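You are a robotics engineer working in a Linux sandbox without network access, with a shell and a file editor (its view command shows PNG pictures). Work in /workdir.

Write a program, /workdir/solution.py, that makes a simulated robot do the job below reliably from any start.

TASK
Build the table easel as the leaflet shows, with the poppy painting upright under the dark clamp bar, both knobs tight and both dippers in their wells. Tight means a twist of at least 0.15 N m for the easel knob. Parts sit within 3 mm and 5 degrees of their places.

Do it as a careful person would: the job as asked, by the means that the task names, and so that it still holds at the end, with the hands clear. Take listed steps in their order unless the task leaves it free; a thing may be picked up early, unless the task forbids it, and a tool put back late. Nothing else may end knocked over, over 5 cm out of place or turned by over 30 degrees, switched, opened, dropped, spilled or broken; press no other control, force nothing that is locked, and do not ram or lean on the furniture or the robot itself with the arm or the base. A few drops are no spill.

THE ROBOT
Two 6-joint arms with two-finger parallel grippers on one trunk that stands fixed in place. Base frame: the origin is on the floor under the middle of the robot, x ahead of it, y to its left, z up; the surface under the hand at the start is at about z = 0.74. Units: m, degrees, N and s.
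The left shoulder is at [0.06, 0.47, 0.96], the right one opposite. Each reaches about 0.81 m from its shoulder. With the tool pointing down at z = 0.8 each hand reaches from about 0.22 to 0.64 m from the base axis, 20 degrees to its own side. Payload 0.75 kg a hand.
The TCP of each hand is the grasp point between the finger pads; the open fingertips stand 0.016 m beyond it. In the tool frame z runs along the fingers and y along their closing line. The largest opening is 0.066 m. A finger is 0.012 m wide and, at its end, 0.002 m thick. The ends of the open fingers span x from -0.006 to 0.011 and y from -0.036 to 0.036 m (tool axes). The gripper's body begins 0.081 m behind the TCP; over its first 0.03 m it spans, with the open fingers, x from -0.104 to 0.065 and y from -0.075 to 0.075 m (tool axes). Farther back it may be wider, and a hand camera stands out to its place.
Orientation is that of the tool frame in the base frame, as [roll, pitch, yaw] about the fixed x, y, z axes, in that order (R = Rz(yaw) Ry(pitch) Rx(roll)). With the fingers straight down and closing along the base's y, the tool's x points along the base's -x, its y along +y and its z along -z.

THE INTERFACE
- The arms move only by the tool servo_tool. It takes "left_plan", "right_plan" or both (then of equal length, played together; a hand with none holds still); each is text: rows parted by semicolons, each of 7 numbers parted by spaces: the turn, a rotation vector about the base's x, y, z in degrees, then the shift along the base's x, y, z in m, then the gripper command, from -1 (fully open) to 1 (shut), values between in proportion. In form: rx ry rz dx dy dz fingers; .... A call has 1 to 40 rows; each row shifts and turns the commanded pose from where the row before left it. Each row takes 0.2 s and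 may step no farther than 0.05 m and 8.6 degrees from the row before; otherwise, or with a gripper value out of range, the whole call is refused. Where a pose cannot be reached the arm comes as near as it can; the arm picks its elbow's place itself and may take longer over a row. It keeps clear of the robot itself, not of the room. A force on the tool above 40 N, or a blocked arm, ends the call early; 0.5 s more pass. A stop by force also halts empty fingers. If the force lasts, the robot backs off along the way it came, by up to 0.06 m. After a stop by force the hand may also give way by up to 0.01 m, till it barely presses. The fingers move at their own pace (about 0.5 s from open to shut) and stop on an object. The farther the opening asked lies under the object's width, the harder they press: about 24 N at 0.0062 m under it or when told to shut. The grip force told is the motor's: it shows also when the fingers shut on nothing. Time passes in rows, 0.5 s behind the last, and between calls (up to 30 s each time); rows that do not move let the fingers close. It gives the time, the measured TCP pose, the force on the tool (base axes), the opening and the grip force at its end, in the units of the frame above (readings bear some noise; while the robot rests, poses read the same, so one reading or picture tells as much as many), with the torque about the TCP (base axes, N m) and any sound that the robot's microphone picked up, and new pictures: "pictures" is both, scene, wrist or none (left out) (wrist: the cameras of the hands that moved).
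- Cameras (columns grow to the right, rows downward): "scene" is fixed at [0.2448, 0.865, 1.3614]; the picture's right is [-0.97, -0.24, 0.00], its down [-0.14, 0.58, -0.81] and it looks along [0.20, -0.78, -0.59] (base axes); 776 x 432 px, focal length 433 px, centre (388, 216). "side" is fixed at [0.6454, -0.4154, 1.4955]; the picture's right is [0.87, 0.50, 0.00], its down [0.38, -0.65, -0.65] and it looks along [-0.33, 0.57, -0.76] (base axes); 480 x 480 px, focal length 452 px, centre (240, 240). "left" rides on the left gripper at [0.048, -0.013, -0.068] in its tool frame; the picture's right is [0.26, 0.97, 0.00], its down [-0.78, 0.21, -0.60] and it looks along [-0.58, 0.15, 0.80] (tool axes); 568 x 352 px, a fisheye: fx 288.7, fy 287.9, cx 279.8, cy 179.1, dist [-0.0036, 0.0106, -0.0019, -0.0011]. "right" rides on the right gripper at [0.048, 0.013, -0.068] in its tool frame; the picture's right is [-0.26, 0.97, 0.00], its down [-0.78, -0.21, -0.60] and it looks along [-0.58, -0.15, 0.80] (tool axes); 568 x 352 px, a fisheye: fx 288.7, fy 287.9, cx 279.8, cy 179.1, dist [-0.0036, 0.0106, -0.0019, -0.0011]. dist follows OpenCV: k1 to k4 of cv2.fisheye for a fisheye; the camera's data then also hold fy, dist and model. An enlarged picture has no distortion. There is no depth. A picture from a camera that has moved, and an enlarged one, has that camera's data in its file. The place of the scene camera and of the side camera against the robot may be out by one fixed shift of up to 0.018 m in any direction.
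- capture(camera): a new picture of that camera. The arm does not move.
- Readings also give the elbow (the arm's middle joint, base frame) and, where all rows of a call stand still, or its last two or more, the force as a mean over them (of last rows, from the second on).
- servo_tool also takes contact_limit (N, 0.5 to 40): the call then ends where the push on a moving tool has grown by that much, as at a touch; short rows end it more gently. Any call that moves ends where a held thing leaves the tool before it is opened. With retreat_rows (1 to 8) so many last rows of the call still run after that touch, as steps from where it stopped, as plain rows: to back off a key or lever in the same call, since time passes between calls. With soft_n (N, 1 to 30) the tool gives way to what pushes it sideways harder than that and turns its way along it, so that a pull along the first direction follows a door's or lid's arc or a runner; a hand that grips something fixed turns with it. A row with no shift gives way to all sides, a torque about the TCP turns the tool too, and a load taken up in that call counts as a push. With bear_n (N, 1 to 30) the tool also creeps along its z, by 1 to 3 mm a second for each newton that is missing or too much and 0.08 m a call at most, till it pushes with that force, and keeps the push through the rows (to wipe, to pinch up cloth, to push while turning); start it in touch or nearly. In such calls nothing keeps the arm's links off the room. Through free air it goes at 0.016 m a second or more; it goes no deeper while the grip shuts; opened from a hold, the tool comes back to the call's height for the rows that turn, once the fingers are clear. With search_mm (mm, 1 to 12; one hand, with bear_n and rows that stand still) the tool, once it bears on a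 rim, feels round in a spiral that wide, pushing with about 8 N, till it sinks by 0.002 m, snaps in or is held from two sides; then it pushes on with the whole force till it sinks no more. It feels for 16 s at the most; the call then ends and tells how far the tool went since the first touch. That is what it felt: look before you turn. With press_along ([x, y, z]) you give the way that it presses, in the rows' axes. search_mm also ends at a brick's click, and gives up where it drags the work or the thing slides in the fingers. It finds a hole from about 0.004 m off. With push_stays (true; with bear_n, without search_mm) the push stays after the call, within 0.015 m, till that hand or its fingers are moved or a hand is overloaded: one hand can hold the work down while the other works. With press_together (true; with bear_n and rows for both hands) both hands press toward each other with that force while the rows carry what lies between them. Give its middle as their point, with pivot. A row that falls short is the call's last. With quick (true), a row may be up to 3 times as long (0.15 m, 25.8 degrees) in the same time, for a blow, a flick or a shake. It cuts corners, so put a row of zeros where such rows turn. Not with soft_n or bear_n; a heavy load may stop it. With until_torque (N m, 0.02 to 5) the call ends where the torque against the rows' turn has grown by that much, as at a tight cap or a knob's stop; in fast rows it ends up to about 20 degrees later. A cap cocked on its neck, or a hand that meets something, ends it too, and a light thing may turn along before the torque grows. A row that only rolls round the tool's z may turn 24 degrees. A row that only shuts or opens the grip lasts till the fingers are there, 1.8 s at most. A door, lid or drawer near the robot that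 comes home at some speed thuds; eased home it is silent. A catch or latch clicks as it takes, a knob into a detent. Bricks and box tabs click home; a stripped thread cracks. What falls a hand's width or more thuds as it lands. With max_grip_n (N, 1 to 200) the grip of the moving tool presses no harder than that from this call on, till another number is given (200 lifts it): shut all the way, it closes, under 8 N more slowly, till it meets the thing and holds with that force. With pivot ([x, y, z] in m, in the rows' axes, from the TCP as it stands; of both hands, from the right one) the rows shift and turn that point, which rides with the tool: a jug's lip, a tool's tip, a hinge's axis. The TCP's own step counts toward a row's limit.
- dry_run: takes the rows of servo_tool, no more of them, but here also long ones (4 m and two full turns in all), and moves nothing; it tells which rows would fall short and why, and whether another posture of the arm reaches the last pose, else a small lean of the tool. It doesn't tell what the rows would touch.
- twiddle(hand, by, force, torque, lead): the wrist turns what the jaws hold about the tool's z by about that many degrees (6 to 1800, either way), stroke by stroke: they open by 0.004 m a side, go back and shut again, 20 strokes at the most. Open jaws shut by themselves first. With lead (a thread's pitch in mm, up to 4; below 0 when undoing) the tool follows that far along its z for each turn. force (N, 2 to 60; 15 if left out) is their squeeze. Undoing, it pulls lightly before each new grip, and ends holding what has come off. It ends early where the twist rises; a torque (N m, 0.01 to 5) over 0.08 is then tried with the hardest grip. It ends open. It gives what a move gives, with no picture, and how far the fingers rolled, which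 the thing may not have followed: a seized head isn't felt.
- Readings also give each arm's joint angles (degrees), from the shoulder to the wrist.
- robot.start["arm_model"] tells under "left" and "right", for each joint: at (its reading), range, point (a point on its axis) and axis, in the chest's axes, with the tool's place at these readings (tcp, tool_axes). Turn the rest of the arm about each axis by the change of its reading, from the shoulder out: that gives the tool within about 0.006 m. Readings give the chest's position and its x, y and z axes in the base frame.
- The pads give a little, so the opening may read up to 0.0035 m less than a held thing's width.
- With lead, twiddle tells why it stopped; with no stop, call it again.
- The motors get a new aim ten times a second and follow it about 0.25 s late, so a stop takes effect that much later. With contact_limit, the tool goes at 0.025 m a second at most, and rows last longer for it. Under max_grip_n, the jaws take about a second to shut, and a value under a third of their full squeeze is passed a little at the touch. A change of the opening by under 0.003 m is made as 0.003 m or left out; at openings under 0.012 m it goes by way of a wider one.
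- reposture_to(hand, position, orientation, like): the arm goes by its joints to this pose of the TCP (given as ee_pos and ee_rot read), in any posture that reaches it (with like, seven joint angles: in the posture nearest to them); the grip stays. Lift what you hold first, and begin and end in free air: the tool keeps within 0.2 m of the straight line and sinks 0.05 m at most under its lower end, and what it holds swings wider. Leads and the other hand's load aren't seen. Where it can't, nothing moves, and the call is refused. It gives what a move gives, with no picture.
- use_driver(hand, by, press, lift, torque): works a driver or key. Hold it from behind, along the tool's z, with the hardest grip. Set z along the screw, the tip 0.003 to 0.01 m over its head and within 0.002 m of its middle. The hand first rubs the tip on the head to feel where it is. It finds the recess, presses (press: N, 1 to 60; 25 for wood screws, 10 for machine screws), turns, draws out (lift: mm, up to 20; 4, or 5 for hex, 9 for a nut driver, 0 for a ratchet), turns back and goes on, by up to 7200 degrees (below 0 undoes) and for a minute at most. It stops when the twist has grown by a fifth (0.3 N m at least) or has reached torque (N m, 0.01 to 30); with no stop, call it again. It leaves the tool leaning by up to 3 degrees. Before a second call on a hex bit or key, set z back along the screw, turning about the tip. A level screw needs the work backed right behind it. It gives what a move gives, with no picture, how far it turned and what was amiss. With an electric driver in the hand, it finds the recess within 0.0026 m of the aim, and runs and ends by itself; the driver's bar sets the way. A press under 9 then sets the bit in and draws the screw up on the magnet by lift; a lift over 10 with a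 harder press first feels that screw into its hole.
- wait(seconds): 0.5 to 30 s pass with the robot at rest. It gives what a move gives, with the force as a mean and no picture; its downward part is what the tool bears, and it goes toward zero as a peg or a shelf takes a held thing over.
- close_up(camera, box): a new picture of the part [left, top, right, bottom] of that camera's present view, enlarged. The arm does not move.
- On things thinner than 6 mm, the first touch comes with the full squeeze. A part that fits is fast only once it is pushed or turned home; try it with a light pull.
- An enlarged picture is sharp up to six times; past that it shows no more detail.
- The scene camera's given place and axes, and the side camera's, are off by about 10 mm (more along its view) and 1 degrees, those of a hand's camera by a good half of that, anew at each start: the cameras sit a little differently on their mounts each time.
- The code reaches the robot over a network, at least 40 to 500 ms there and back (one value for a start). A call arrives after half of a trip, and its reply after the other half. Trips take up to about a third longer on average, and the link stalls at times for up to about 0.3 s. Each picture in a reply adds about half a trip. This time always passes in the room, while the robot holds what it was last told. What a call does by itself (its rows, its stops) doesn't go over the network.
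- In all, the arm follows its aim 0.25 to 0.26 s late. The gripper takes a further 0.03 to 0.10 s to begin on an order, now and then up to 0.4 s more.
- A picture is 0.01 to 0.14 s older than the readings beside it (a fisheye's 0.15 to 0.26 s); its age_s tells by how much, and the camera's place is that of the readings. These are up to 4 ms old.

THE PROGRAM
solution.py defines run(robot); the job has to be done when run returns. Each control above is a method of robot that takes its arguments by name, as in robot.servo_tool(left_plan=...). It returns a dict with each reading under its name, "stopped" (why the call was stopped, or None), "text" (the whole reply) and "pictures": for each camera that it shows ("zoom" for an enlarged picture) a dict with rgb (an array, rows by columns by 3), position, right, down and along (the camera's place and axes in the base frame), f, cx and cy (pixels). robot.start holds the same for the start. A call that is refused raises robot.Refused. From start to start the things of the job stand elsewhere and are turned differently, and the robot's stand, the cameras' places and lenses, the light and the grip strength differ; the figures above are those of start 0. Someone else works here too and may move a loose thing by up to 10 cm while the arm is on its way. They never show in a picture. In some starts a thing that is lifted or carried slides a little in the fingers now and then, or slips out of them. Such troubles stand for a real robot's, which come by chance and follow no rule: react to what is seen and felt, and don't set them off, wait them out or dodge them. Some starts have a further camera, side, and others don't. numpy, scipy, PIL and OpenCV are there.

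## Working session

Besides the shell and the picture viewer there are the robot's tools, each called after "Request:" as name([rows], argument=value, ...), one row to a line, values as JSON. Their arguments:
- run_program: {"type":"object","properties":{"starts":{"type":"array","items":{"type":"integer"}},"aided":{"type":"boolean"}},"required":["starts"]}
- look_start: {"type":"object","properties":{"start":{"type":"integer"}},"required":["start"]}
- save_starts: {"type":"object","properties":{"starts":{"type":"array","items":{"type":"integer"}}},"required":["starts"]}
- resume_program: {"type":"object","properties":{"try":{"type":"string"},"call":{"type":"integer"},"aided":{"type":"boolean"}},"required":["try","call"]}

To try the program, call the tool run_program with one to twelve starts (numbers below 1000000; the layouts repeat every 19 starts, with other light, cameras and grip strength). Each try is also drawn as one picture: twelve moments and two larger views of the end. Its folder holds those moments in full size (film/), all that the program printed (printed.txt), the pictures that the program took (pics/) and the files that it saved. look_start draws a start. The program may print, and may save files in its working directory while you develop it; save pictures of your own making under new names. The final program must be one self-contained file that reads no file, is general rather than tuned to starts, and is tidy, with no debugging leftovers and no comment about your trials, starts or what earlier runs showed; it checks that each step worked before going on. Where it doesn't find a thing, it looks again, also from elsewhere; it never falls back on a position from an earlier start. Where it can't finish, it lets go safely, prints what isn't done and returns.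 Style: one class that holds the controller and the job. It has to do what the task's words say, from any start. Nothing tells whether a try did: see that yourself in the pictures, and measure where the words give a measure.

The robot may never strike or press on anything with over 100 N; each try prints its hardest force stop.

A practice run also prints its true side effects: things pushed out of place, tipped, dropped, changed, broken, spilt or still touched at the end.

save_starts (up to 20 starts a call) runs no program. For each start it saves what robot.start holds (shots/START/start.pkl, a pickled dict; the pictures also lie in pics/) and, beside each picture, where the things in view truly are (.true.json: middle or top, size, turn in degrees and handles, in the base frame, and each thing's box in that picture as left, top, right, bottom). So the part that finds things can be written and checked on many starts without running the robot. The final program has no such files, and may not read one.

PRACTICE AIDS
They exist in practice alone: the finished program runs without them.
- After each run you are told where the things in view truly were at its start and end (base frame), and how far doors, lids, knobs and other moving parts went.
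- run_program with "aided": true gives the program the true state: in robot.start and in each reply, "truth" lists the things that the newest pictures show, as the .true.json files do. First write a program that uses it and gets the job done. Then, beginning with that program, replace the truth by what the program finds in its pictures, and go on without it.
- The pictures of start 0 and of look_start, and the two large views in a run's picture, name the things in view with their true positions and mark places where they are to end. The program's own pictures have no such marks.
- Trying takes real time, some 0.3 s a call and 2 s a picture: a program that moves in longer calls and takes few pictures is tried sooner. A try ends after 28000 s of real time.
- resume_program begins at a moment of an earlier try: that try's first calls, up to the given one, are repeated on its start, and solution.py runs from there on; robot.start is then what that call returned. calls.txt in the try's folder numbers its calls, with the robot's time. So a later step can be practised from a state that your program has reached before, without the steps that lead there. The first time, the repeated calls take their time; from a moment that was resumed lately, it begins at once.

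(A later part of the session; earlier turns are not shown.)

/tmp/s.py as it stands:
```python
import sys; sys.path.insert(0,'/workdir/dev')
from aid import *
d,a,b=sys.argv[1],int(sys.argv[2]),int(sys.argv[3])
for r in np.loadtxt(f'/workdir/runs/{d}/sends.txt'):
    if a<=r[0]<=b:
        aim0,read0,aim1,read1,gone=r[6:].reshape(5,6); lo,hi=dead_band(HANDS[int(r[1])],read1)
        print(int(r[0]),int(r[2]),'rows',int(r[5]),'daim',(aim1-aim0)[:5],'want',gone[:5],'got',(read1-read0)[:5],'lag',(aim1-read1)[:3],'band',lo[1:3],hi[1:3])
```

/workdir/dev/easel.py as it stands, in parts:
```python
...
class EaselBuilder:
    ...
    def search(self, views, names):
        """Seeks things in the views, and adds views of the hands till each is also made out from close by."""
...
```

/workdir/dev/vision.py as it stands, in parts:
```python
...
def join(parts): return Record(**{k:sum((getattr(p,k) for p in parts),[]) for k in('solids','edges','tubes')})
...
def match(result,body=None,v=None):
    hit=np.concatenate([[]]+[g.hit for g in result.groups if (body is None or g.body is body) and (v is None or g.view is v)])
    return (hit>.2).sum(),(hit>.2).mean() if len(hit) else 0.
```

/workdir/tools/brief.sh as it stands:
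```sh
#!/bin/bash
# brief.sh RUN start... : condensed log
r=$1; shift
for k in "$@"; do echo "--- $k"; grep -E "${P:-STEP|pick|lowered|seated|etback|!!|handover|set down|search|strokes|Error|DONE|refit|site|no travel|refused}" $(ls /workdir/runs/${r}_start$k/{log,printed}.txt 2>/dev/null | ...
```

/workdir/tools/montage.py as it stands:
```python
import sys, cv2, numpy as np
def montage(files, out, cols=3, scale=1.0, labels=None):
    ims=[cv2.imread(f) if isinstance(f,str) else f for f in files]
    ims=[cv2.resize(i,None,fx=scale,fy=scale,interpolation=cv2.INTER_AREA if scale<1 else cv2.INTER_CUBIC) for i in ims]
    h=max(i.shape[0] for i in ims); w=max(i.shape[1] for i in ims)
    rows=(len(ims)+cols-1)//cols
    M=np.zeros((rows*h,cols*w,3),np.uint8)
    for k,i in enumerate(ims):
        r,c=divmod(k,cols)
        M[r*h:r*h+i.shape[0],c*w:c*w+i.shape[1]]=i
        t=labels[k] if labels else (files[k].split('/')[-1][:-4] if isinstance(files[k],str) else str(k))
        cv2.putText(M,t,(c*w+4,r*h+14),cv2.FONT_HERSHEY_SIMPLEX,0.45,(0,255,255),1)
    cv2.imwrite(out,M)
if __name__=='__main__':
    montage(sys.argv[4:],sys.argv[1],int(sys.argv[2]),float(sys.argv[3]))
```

View /workdir/view/m.png

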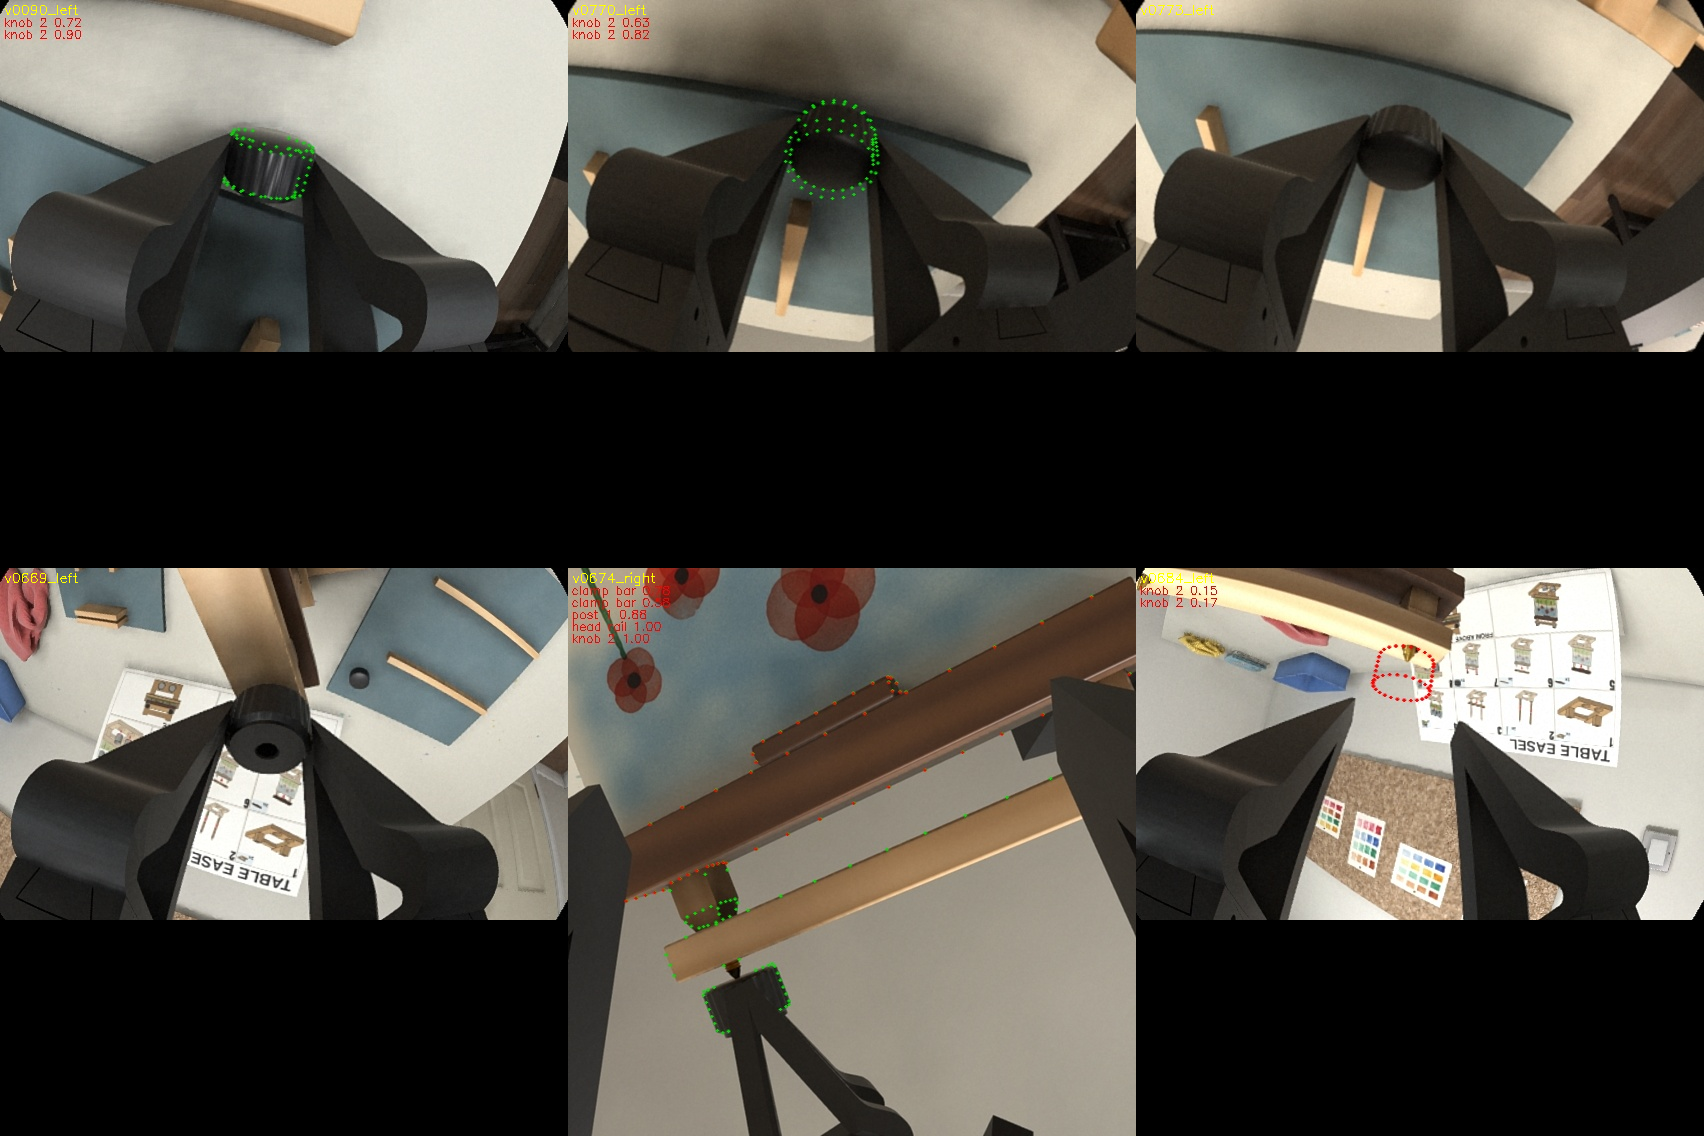

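```bash
cd /workdir; N=400 P="." tools/brief.sh 058 143 | sed -n '/STEP 15/,$p' | cut -c1-170 | head -70; N=400 P="." tools/brief.sh 058 148 | grep -B6 -A3 '!!\|no clear' | cut -c1-200 | head -50
```

```text
[1009] STEP 15 fitting the dipper
[1009] pick dipper 1 right skew 0 merit 2.99 [-1. -3. 37.] [ 0. -0. -1.]
[1025] closed [-0. -0.2 -0.2 -0. -0.5 -0.7] [ 0.5 0.5 0. -0.5 -0. 0.1] 41.0 24.1 marks 31
[1028] load kept [ 0.5 0.5 0. -0.5 -0. 0.1] blur 1.3 41.0
[1032] load kept [ 0.5 0.5 0. -0.5 -0. 0.1] blur 1.5 41.0
[1034] load kept [ 0.5 0.5 0. -0.5 -0. 0.1] blur 1.6 41.0
[1036] peer True [0.5 0.1 0.1] [1.12 1. 1.74 0.68 0.86 0.82] [base 0.91, ledge 1.00]
[1039] inspect False [ 0.7 0.7 -0.6] [0.68 0.86 0.81] [base 0.89, ledge 0.91, dipper 1 0.42, dipper 1 0.42]
[1042] inspect False [ 0. 0.2 -0.4] [0.68 0.86 0.81] [base 0.90, ledge 0.94, dipper 1 0.42, dipper 1 0.42]
[1045] inspect True [-0.2 -0.4 1.2] [0.46 0.29 0.48] [base 0.91, ledge 0.98, dipper 1 0.81, dipper 1 0.81]
[1047] load kept [ 0.2 -0.2 0. -0.2 -0.2 -1.1] blur 1.1 41.0
[1049] peer True [ 0.1 0.1 -0.1] [0.55 0.66 1.75 0.46 0.33 0.48] [base 0.93, ledge 1.00]
[1074] lowered [ 0.2 0.2 0.1 -2.3 1. 11.8] [-7.7, -6.8, 1.1]
Setback: the dipper 1 could not be lined up
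[1078] seek load True 0.44 near 0.32 [ -0. -45. -0. 2. 0. 0.]
[1090] search []
[1090] searched; lost set()
[1095] load meas [ 0.3 -45.2 0.3 -1.6 -0.4 1.7] blur 1.4 41.0
[1097] load kept [ 0.3 -45.2 0.3 -1.6 -0.4 1.7] blur 1.5 41.0
[1099] peer True [-0.1 -0.1 0.2] [1. 1.26 1.77 0.74 0.59 0.91] [base 0.84, base 0.82, ledge 1.00]
[1102] inspect False [-0.2 -0.4 1.5] [0.74 0.6 0.91] [base 0.83, base 0.86, ledge 0.85, dipper 1 0.35, dipper 1 0.37]
[1105] inspect False [ 0.4 -0.5 1.7] [0.74 0.6 0.91] [base 0.91, ledge 0.95, dipper 1 0.52, dipper 1 0.52]
[1108] inspect False [ 0.2 -0.6 0.6] [0.74 0.6 0.91] [base 0.83, base 0.88, ledge 0.84, dipper 1 0.31, dipper 1 0.31]
[1111] inspect False [ 0.2 -0.2 1.1] [0.75 0.6 0.91] [base 0.91, ledge 0.93, dipper 1 0.35, dipper 1 0.30]
[1114] inspect False [ 0.3 -0.4 0.7] [0.75 0.6 0.91] [base 0.83, base 0.82, ledge 0.96, dipper 1 0.31, dipper 1 0.31]
[1117] inspect False [ 0.1 -0.3 0.7] [0.75 0.6 0.91] [base 0.92, ledge 0.86, dipper 1 0.41, dipper 1 0.41]
[1119] load kept [ 0.3 -45.2 0.3 -1.6 -0.4 1.7] blur 1.6 41.0
[1121] peer True [0.2 0.1 0.1] [1.02 1.28 1.78 0.75 0.59 0.92] [base 0.83, base 0.81, ledge 1.00]
[1131] came 14 [-0.1 -0.1 0.2 0.4 0.1 0.7]
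[1132] slid 10 [-0.1 0.2 0. -0.8 -0.2 0.5] [1.7, -0.5, 3.1]
[1133] slid 4 [-0.1 -0. -0.2 0.3 -0.2 0.2] [-6.0, -2.8, 3.0]
[1135] load kept [ 0.3 -45.3 0.3 -1.6 -0.4 1.7] blur 1.6 41.0
[1136] slid -1 [-0.3 -0.6 -0. 2. -0.5 5.6] [-6.9, -5.3, 8.6]
[1138] load MOVED [ 0.1 -43.8 0.2 -0.7 -0.4 1. ] blur 2.1 41.0
[1139] slid -0 [ 0.3 -0.5 -0.2 1.1 -1.2 4.8] [-7.4, -6.5, 11.0]
[1140] slid -4 [-0.2 -1.2 0. 4.4 -1.3 9.6] [-8.9, -5.3, 12.6]
[1141] slid 30 [ 0.5 0.5 -0.3 -2.5 2. -5. ] [4.5, 1.9, -5.8]
[1141] lowered [ 0.5 0.5 -0.3 -2.5 2. 25. ] [4.5, 1.9, -5.8]
Setback: the dipper 1 caught on its way down
[1147] seek load True 0.34 near 0.25 [ 0. -48. -0. 12. 0. 10.]
[1159] search []
[1159] searched; lost set()
Setback: the grip on the dipper 1 cannot be changed for one that seats it
[1164] seek load False 0.35 near 0.35 [0. 0. 0. 0. 0. 0.]
[1176] search []
[1176] searched; lost set()
Setback: the grip on the dipper 1 cannot be changed for one that seats it
[1181] seek load False 0.34 near 0.34 [0. 0. 0. 0. 0. 0.]
[1193] search []
[1193] searched; lost set()
Setback: the grip on the dipper 1 cannot be changed for one that seats it
[1198] seek load False 0.36 near 0.36 [0. 0. 0. 0. 0. 0.]
[1210] search []
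[1210] searched; lost set()
Setback: the grip on the dipper 1 cannot be changed for one that seats it
== s15 call 1210 t=2492 cpu=158
NOT DONE fitting the dipper
[1211] set down [ 342. -357. 763.] 79
[1224] seek load True 0.67 near 0.47 [ -0. 87. 0. -10. 0. 6.]
[1224] load meas [ 0.2 -4.1 0.1 1.1 0. -4.4] blur 1.1 40.5
[94] pick base right skew 0 merit 1.46 [ -1. -75. 22.] [ 0.5 0. -0.87]
[108] closed [ 0.2 0.1 -0.1 -0.7 -0.9 0.5] [ 0.6 0.1 -0.2 -0.2 0.1 0.6] 60.9 31.8 marks 74
[111] load kept [ 0.6 0.1 -0.2 -0.2 0.1 0.6] blur 1.8 60.9
[114] load kept [ 0.6 0.1 -0.2 -0.2 0.1 0.6] blur 2.0 60.9
[117] load kept [ 0.6 0.1 -0.2 -0.2 0.1 0.6] blur 2.1 60.9
[117] set down [436. -24. 739.] 75
 !! call 118 servo_tool stopped in row 11 (right hand): the force on the tool passed its limit at 40 N 
 !! call 120 servo_tool stopped in row 7 (right hand): the force on the tool passed its limit at 40 N 
[121] no travel right [ 45. 62. 46. -23. 58. 51.] [ 37. 48. 68. 28. 43. -55.] [-4. 23.]
Setback: the right arm found no clear way
[129] seek load False 0.52 near 0.52 [0. 0. 0. 0. 0. 0.]
[141] search []
[141] searched; lost set()
```

```bash
cd /workdir; cat > /tmp/far.py <<'E'
import glob,re,ast,numpy as np
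for f in sorted(glob.glob('runs/05[378]_*/log.txt')):
    L=open(f).read().split('\n')
    for i,l in enumerate(L):
        m=re.match(r'\[(\d+)\]\s+inspect (\w+) \[(.*?)\] \[(.*?)\] (\[.*\])',l)
        if not m: continue
        tags=[(t[:-5],float(t[-4:])) for t in ast.literal_eval(m[5])]
        for k in range(len(tags)-1):
            if tags[k][0]==tags[k+1][0] and (k==0 or tags[k-1][0]!=tags[k][0]) and tags[k+1][1]>=max(.7,tags[k][1]+.1):
                if 'clamp' in tags[k][0] and tags[k][1]>=.85: continue
                nx=re.search(r'inspect (\w+) (\[.*?\])',L[i+1])
                print(f[5:-8].replace('start',''),m[1],'host' if k==0 else 'part',tags[k][0],tags[k][1],tags[k+1][1],'[%s]'%' '.join(m[3].split()),'next',nx and nx[1][0]+' '.join(nx[2].split()))
E
python3 /tmp/far.py
```

```text
057_116 277 part ledge 0.73 0.96 [-1.5 -2.9 -10.2] next T[ 0.5 0.8 -0.1]
057_117 326 part post 2 0.79 0.95 [-0.8 1.8 -4.2] next T[ 0.4 -2.2 3. ]
057_117 612 part clamp bar 0.25 0.74 [-0.2 -0.1 -1.2] next F[ 0.2 0.5 -1.3]
057_121 463 part painting 0.69 0.8 [-1.8 -1.2 0.8] next T[-0.9 0.1 -1.6]
057_121 760 part knob 2 0.76 0.89 [3.3 1.3 -1.3] next T[-2.3 -0.6 1.1]
057_121 937 part knob 1 0.67 0.91 [-1. -0.2 -0.1] next T[ 0.5 -0.7 0.2]
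057_121 1052 part dipper 1 0.79 0.9 [-0.6 -0.8 -3.8] next T[2.8 0.6 1.7]
057_121 1058 part dipper 1 0.82 0.93 [-0.8 0.6 1.] next T[-0.5 -0.6 -0.2]
057_123 505 part clamp bar 0.78 0.92 [0. -0.5 -0.9] next None
057_123 608 part knob 2 0.61 0.83 [-2.4 0.2 0.2] next None
057_125 278 host post 1 0.71 0.84 [2.8 -1.2 0.] next T[-1.8 -0.4 1. ]
057_125 803 part knob 2 0.82 0.97 [-1.4 2.4 -1.5] next T[ 0.1 -0.7 1. ]
057_125 832 part knob 2 0.76 0.88 [0.7 1.5 2.9] next None
057_125 1140 part dipper 2 0.78 0.97 [1.6 -1.2 -4.1] next T[-4.2 1. 2.1]
057_125 1149 part dipper 2 0.67 0.9 [3.8 0.3 1.] next None
057_126 684 part knob 2 0.61 0.97 [2.4 0.7 0.] next T[-1.2 -0.6 -0.3]
057_126 863 part knob 1 0.73 1.0 [0.8 -2.4 -1.7] next T[-1.6 2.7 -0.2]
057_127 619 part knob 2 0.77 0.95 [-0.7 -1.5 0.9] next None
057_130 142 part post 1 0.73 0.88 [-0.8 -1.4 -3.8] next T[-0.1 0.9 -2.1]
057_130 956 host clamp bar 0.8 0.9 [-0.4 0.5 0.4] next None
057_131 513 part clamp bar 0.57 1.0 [5.1 -1. -2.5] next None
058_137 400 part painting 0.76 0.87 [3.5 -1.4 -0.3] next T[-3.1 1.2 -2.6]
058_137 511 part clamp bar 0.78 0.96 [-0.3 -0.4 -0.6] next T[-0. 0.4 0.5]
058_138 566 part clamp bar 0.71 1.0 [1.1 0.3 -1.7] next T[ 0.2 -0.7 0.9]
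058_138 575 part clamp bar 0.77 0.92 [0.6 0.3 -0.1] next T[-0.7 -0.1 0.6]
058_138 1188 part dipper 1 0.81 0.94 [-0.3 2.1 0.3] next T[ 1.4 -1.5 -1.5]
058_139 357 part painting 0.76 0.86 [-0.6 17.3 -0.6] next F[ 0.3 0.3 -1.5]
058_139 363 part painting 0.62 0.74 [0. -0.2 -0.4] next T[ -6.7 -21.2 1.4]
058_139 369 part painting 0.55 0.8 [7.3 6.2 -6.4] next None
058_139 896 part knob 2 0.66 0.88 [0.5 -1.6 1.4] next T[-0.1 0. 0.2]
058_141 429 part painting 0.75 0.92 [-1.9 5.5 0.1] next T[ 1.1 -3. 3.6]
058_141 432 part painting 0.81 0.97 [1.1 -3. 3.6] next None
058_141 805 part knob 2 0.65 0.87 [1.2 0.1 2.1] next T[-2.3 -0.8 -2.9]
058_141 808 part knob 2 0.71 0.82 [-2.3 -0.8 -2.9] next T[1.5 0.8 2.1]
058_141 814 part knob 2 0.62 0.89 [-2.2 0.6 -4.] next T[ 2.1 -0.3 2.8]
058_141 1043 part dipper 2 0.83 0.93 [1.5 1.1 -0.] next T[-0.4 -0.4 -0.6]
058_141 1108 part dipper 1 0.77 0.96 [-1.9 0.2 -5.1] next T[3.9 0.6 6.5]
058_141 1111 part dipper 1 0.82 1.0 [3.9 0.6 6.5] next T[-0.5 -0.1 -1.5]
058_144 357 part painting 0.32 0.76 [-4.2 6. 16.4] next T[ 0.7 -14.8 -9. ]
058_144 360 part painting 0.43 1.0 [0.7 -14.8 -9.] next None
058_144 1048 part dipper 2 0.71 1.0 [1.8 -0.4 -4.8] next T[-3.7 -1.5 5.1]
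058_144 1051 part dipper 2 0.71 0.87 [-3.7 -1.5 5.1] next T[2.6 2.1 1.7]
058_144 1054 part dipper 2 0.8 0.97 [2.6 2.1 1.7] next T[-2.4 -0.2 -2.8]
058_148 463 part painting 0.77 0.9 [-0. 1.9 1.] next T[-0.7 -0.9 0.7]
058_151 932 part dipper 1 0.8 0.9 [2.3 1.6 -0.6] next T[-1.1 -0.7 -0.5]
```

```bash
cd /workdir; ls runs/058_start143 | grep -E "v10[3479]"| tr '\n' ' '; python3 tools/montage.py view/m.png 3 1.0 runs/058_start143/v1039*.jpg runs/058_start143/v1045*.jpg runs/058_start143/v1049*.jpg runs/058_start143/v1076*.jpg runs/058_start143/v1078*.jpg runs/058_start143/v1095*.jpg; python3 /tmp/s.py 058_start143 1050 1074 | cut -c1-175
```

```text
v1032_right.jpg v1034_right.jpg v1036_right.jpg v1039_left.jpg v1042_left.jpg v1045_left.jpg v1047_right.jpg v1049_right.jpg v1078_right.jpg v1090_side.jpg v1095_right.jpg v1097_right.jpg v1099_right.jpg 1050 0 rows 2 daim [-0.73  0.    0.87  1.26 -1.36] want [-0.55  0.    0.67  0.92 -1.01] got [-0.62  0.04  0.53  1.03 -1.09] lag [-0.08 -0.55  0.24] band [-2.05 -0.7 ] [0.  0.1
1051 0 rows 3 daim [ 0.3   0.83  0.26 -0.35 -0.36] want [ 0.08  0.28  0.26 -0.1  -0.36] got [ 0.03  0.59  0.06 -0.01 -0.14] lag [ 0.19 -0.31  0.3 ] band [-2.05 -0.7 ] [0.  0.1
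1052 0 rows 1 daim [ 0.05  0.02  0.31 -0.09 -0.66] want [ 0.04  0.02  0.31 -0.1  -0.66] got [ 0.11  0.04  0.16 -0.14 -0.51] lag [ 0.09 -0.33  0.25] band [-2.05 -0.7 ] [0.  0.1
1053 0 rows 2 daim [-0.3   0.6   0.24  0.05 -0.52] want [-0.07  0.26  0.24  0.05 -0.52] got [ 0.04  0.32  0.79 -0.04 -1.07] lag [-0.25 -0.05 -0.45] band [-2.04 -0.7 ] [0.  0.1
1054 0 rows 1 daim [-0.1   0.24 -0.73  0.19  0.24] want [-0.1   0.19 -0.49  0.09  0.24] got [-0.18  0.27 -0.28  0.08  0.28] lag [-0.07 -0.08 -0.9 ] band [-2.04 -0.7 ] [0.  0.1
1055 0 rows 6 daim [ 0.07 -3.23 -0.59  0.    1.57] want [ 0.07 -1.26 -0.59  0.    1.52] got [-0.1  -0.56 -0.8   0.13  1.48] lag [ 0.1  -2.75 -0.49] band [-2.05 -0.7 ] [0.  0.1
1056 0 rows 2 daim [ 0.22 -0.39  0.92 -0.23 -0.85] want [ 0.17 -0.39  0.33 -0.12 -0.39] got [ 0.24 -0.48  0.25 -0.34 -0.24] lag [ 0.08 -1.95  0.18] band [-2.04 -0.7 ] [0.  0.1
1057 0 rows 3 daim [-0.29  2.38  0.19  0.24 -0.6 ] want [-0.06  0.43  0.19  0.22 -0.59] got [-0.08 -0.02  0.5   0.02 -0.93] lag [-0.13  0.45 -0.21] band [-2.04 -0.7 ] [0.  0.1
1058 0 rows 3 daim [ 0.02  0.74 -0.71  0.2  -0.04] want [ 0.02  0.73 -0.22  0.2  -0.04] got [-0.01  0.53 -0.01  0.32 -0.21] lag [-0.1   0.21 -0.91] band [-2.04 -0.7 ] [0.  0.1
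1059 0 rows 3 daim [ 0.03  0.45 -0.14 -0.24 -0.59] want [ 0.03  0.45 -0.15 -0.12 -0.14] got [-0.02  0.14 -0.11  0.07 -0.66] lag [-0.05  0.31 -0.73] band [-2.04 -0.7 ] [0.  0.1
1060 0 rows 5 daim [ 0.04 -2.92 -0.42 -0.2   2.09] want [ 0.04 -0.87 -0.41 -0.19  2.09] got [-0.05  0.03 -0.44 -0.28  1.97] lag [ 0.04 -2.95 -0.68] band [-2.05 -0.7 ] [0.  0.1
1061 0 rows 3 daim [ 0.2  -0.59  0.92  0.25 -0.78] want [ 0.09 -0.59  0.14  0.09 -0.33] got [ 0.16 -0.58  0.07 -0.02 -0.11] lag [ 0.08 -2.05  0.17] band [-2.04 -0.7 ] [0.  0.1
1062 0 rows 3 daim [-0.29  2.37  0.18  0.11 -0.66] want [-0.06  0.32  0.18  0.11 -0.66] got [-0.12  0.01  0.06  0.11 -0.5 ] lag [-0.09  0.32  0.22] band [-2.04 -0.7 ] [0.  0.1
1063 0 rows 3 daim [ 0.3   0.6   0.21  0.   -0.53] want [ 0.05  0.6   0.21  0.   -0.53] got [ 0.12  0.05  0.71 -0.01 -1.17] lag [ 0.09  0.55 -0.4 ] band [-2.04 -0.7 ] [0.  0.1
1064 0 rows 2 daim [-0.3   0.79 -0.74  0.01  0.33] want [-0.06  0.79 -0.44  0.01  0.34] got [-0.06  0.94 -0.2   0.01  0.27] lag [-0.15 -0.15 -0.94] band [-2.04 -0.7 ] [0.  0.1
1065 0 rows 7 daim [ 0.   -3.38 -0.62 -0.01  1.63] want [-0.01 -1.34 -0.62 -0.    1.63] got [-0.15 -0.73 -0.5   0.12  1.63] lag [ 0.   -2.65 -0.82] band [-2.04 -0.7 ] [0.  0.1
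1066 0 rows 3 daim [ 0.3  -0.28  0.   -0.23 -0.89] want [ 0.15 -0.28  0.   -0.13 -0.44] got [ 0.11 -0.37 -0.1  -0.21 -0.63] lag [ 0.19 -1.95 -0.6 ] band [-2.04 -0.7 ] [0.  0.1
1067 0 rows 3 daim [ 0.04  2.37  0.91  0.24 -0.44] want [ 0.04  0.42  0.21  0.09 -0.25] got [ 0.19 -0.03  0.82  0.17 -1.07] lag [ 0.    0.45 -0.51] band [-2.04 -0.7 ] [0.  0.1
1068 0 rows 2 daim [-0.3   0.74 -0.71 -0.24  0.44] want [-0.15  0.74 -0.52 -0.08  0.45] got [-0.2   0.29 -0.2   0.2   0.51] lag [-0.1   0.45 -1.02] band [-2.04 -0.7 ] [0.  0.1
1069 0 rows 2 daim [ 0.05  0.69 -0.26 -0.28 -0.76] want [ 0.05  0.69 -0.26 -0.27 -0.38] got [-0.04  0.96 -0.74 -0.23 -0.3 ] lag [-0.01 -0.27 -0.22] band [-2.05 -0.7 ] [0.  0.1
1070 0 rows 6 daim [ 0.24 -3.5   0.42 -0.05  1.94] want [ 0.09 -1.46  0.1  -0.05  1.49] got [ 0.09 -0.67 -0.05 -0.24  1.69] lag [ 0.14 -2.83  0.25] band [-2.05 -0.7 ] [0.  0.1
1071 0 rows 3 daim [ 0.   -0.47  0.27  0.24 -1.09] want [-0.01 -0.46  0.27  0.19 -0.64] got [ 0.14 -0.47 -0.03 -0.03 -0.52] lag [ 0.   -2.04  0.4 ] band [-2.05 -0.7 ] [0.  0.1
1072 0 rows 3 daim [-0.29  2.38  0.41  0.22 -0.56] want [-0.15  0.34  0.41  0.22 -0.56] got [-0.21 -0.04  0.41  0.08 -0.67] lag [-0.08  0.38  0.1 ] band [-2.04 -0.7 ] [0.  0.1
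1073 0 rows 3 daim [ 0.3   0.67  0.09  0.14 -0.38] want [ 0.07  0.67  0.09  0.14 -0.27] got [ 0.02  0.04  0.69  0.22 -0.82] lag [ 0.2   0.63 -0.5 ] band [-2.04 -0.7 ] [0.  0.1
1074 0 rows 2 daim [ 0.05  0.87 -0.74 -0.24  0.24] want [ 0.05  0.87 -0.54 -0.08  0.24] got [ 0.03  0.79 -0.02  0.03  0.11] lag [ 0.17  0.08 -1.22] band [-2.04 -0.7 ] [0.  0.1[ WARN:0@0.015] global loadsave.cpp:275 findDecoder imread_('runs/058_start143/v1076*.jpg'): can't open/read file: check file path/integrity
Traceback (most recent call last):
  File "/workdir/tools/montage.py", line 15, in <module>
    montage(sys.argv[4:],sys.argv[1],int(sys.argv[2]),float(sys.argv[3]))
    ~~~~~~~^^^^^^^^^^^^^^^^^^^^^^^^^^^^^^^^^^^^^^^^^^^^^^^^^^^^^^^^^^^^^^
  File "/workdir/tools/montage.py", line 4, in montage
    ims=[cv2.resize(i,None,fx=scale,fy=scale,interpolation=cv2.INTER_AREA if scale<1 else cv2.INTER_CUBIC) for i in ims]
         ~~~~~~~~~~^^^^^^^^^^^^^^^^^^^^^^^^^^^^^^^^^^^^^^^^^^^^^^^^^^^^^^^^^^^^^^^^^^^^^^^^^^^^^^^^^^^^^^^
cv2.error: OpenCV(4.12.0) /io/opencv/modules/imgproc/src/resize.cpp:4208: error: (-215:Assertion failed) !ssize.empty() in function 'resize'
```

View /workdir/view/m.png

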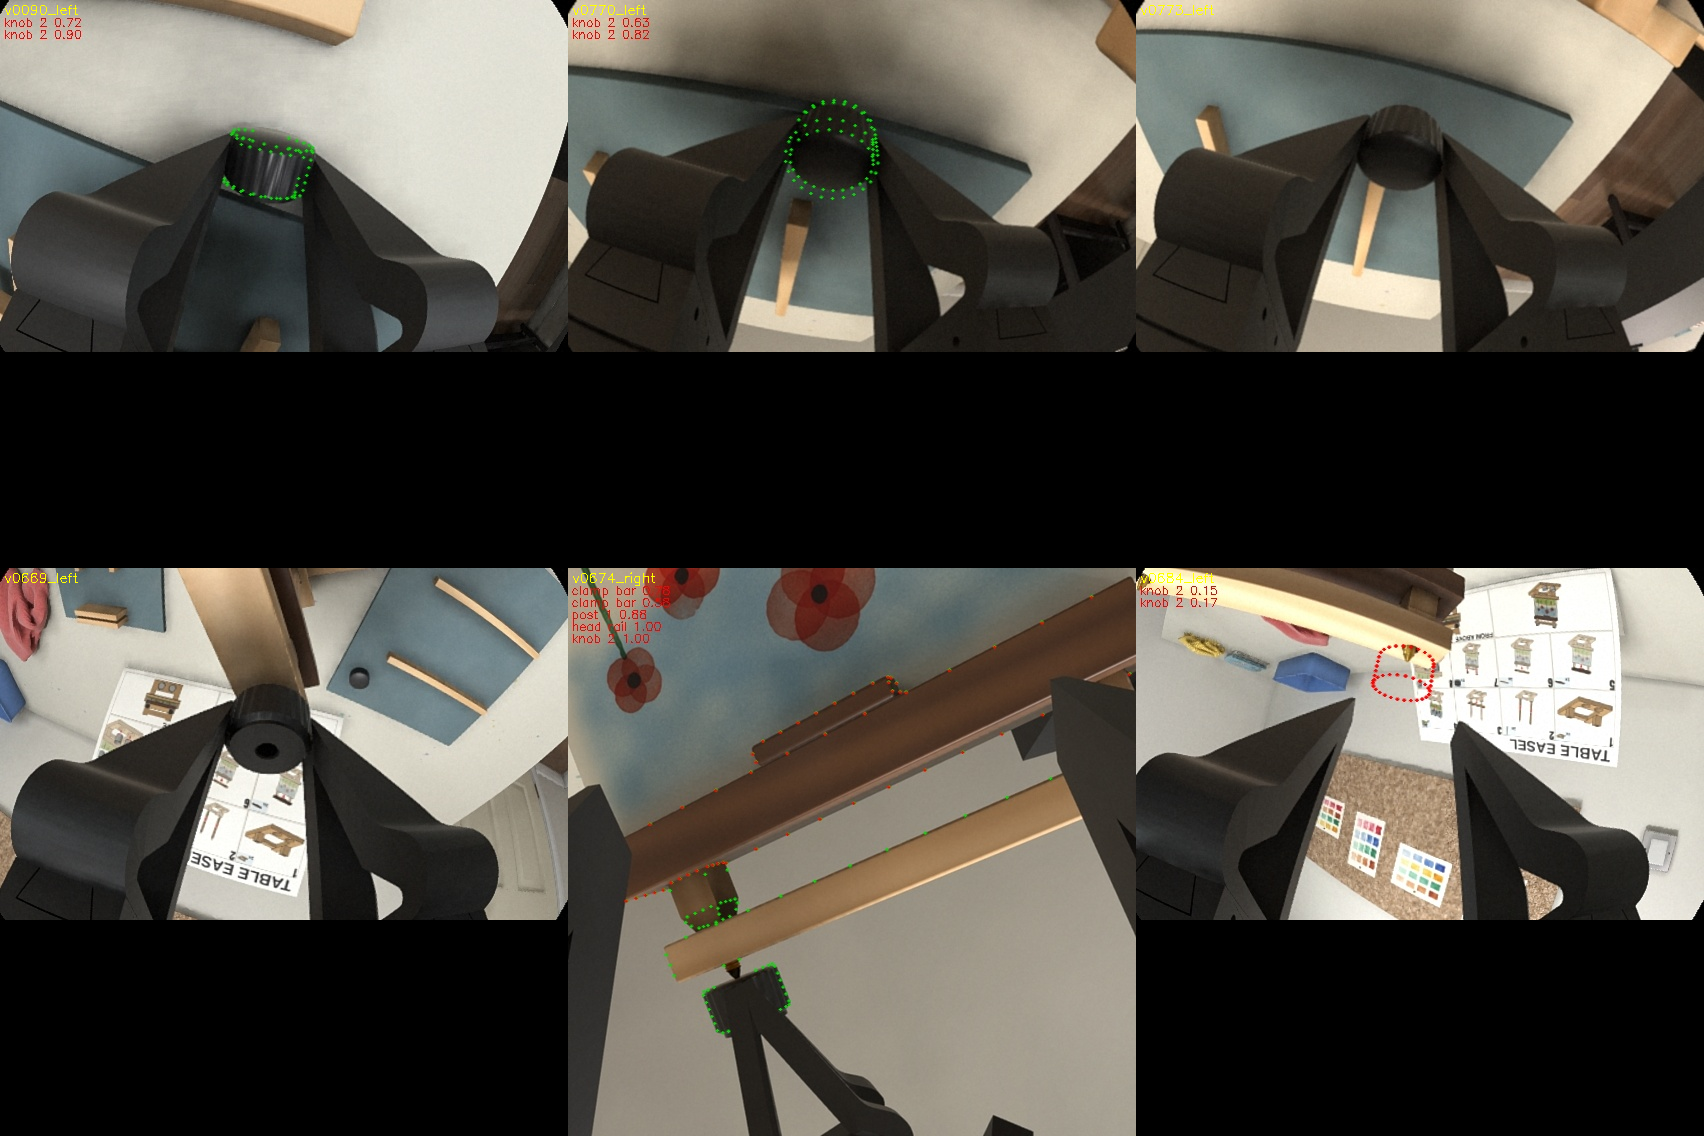

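```bash
cd /workdir; ls; wc -l src/*.py; cp -r src src_bak_058; cat src/40_head.py
```

```text
dev
old
pics
runs
shots
solution.py
src
src_bak_041
src_bak_050
src_bak_053
src_bak_057
start0
tools
view
   167 src/10_geometry.py
   178 src/20_shapes.py
   226 src/30_vision.py
    71 src/35_parts.py
    55 src/40_head.py
   189 src/50_belief.py
    77 src/55_looking.py
   138 src/57_finding.py
   186 src/60_motion.py
   231 src/65_planning.py
   127 src/67_survey.py
   200 src/70_handling.py
   250 src/80_fitting.py
   163 src/90_job.py
  2258 total
# ---------------------------------------------------------------- the job

VIEW_NOISE, RANGE_NOISE = spread(.05, .1), .005
DRIFT = spread(.12, .4)
FITS = .6
MAST_PLAY = spread([.6, .4, .4], .2, MAST[:3, 3])
GRIP_POINT = (3, 0, 8)
PADS, LENS = np.array(bulk(-2, 9, -1, 1, -10, 16).solids), np.array(bulk(-1, 1, -1, 1, -1, 1).solids)
SLIDE = spread([.7, 4, .7], [4, .2, 4], GRIP_POINT)
NUDGED, SHOVED = spread([0, 0, .8], [2, 2, 0]), spread([0, 0, 4], [10, 10, 0])
BACK_OFF, LIFT, HOVER, GAP = 50., 45., 18., 10.
TOLERANCE = np.array([5, 5, 5, 3, 3, 3])
HANDOVER_COST, RELAY_COST = 1.3, 2.5
THREAD_RISE, THREAD_TURN, FIRST_STROKE, TIGHT = 6., 2160., 60., .2
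THREAD_START = shift(z=THREAD_RISE - 2)
FURNITURE = np.concatenate([bulk(-300, 172, -900, 900, 0, 858).solids, bulk(170, 1100, -1200, 900, 0, TABLE_HEIGHT).solids])
FLOOR = np.array(bulk(-400, 400, -400, 400, -20, 0).solids)
LOW_AIR = np.array(bulk(170, 1100, -900, 900, 0, TABLE_HEIGHT + 180).solids)
END_FOR_END = shift(*MODELS['clamp bar'].middle) @ turn(Z, 180) @ shift(*-MODELS['clamp bar'].middle)
SOUGHT = (*BOARDS, 'painting', 'ledge', 'clamp bar', 'post 1', 'post 2', 'head rail', 'dipper 1', 'dipper 2', 'knob 1', 'knob 2')


def require(condition, complaint):
    if not condition:
        raise RuntimeError(complaint)


class EaselBuilder:
    """Holds what is believed about the scene, the control of the arms and the steps of the job."""

    def __init__(self, robot):
        self.robot = robot
        self.random = np.random.default_rng(0)
        self.frames, self.covariance = {}, np.zeros((0, 0))
        self.lost, self.turned, self.tried = set(), {}, defaultdict(list)
        self.arms, self.lenses, self.tints = {}, dict(robot.start['pictures']), {}
        self.keep_out, self.areas, self.site, self.stop = FURNITURE, None, None, None
        self.add('table', None, shift(z=TABLE_HEIGHT), spread([.1, .1, 0], [0, 0, 2]))
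        for hand in HANDS:
            start = read_pose(robot.start, hand)
            read = read_joints(robot.start, hand)
            self.arms[hand] = Record(offsets=np.zeros(6), read=read, aim=read + dead_band(hand, read)[0], load=None,
                                     made_good=np.zeros(6), marks=None, skewed=None, width=0., opening=FULL_OPENING, asked=FULL_OPENING)
            self.add(hand + ' shoulder', None, SHOULDER[hand], spread(.4, 5))
            self.add(hand + ' flange', hand + ' shoulder', np.eye(4), spread(1.2, 2.5))
            self.add(hand + ' drift', hand + ' flange', np.eye(4), DRIFT)
            self.add(hand, hand + ' drift', np.eye(4), spread(.3, 1), hand + ' palm')
            self.add(hand + ' camera', hand, inverse(start) @ camera_pose(self.lenses[hand]), spread(.5, 4))
            for finger_name in ('finger+', 'finger-'):
                self.add(f'{hand} {finger_name}', hand, np.eye(4), spread(0, [0, .2, 0]), finger_name)
        self.fixed_cameras = [name for name in self.lenses if name not in HANDS]
        for name in self.fixed_cameras:
            self.add(name + ' camera', None, camera_pose(self.lenses[name]), spread(.8, [12, 12, 18]))
        self.note(robot.start)
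```

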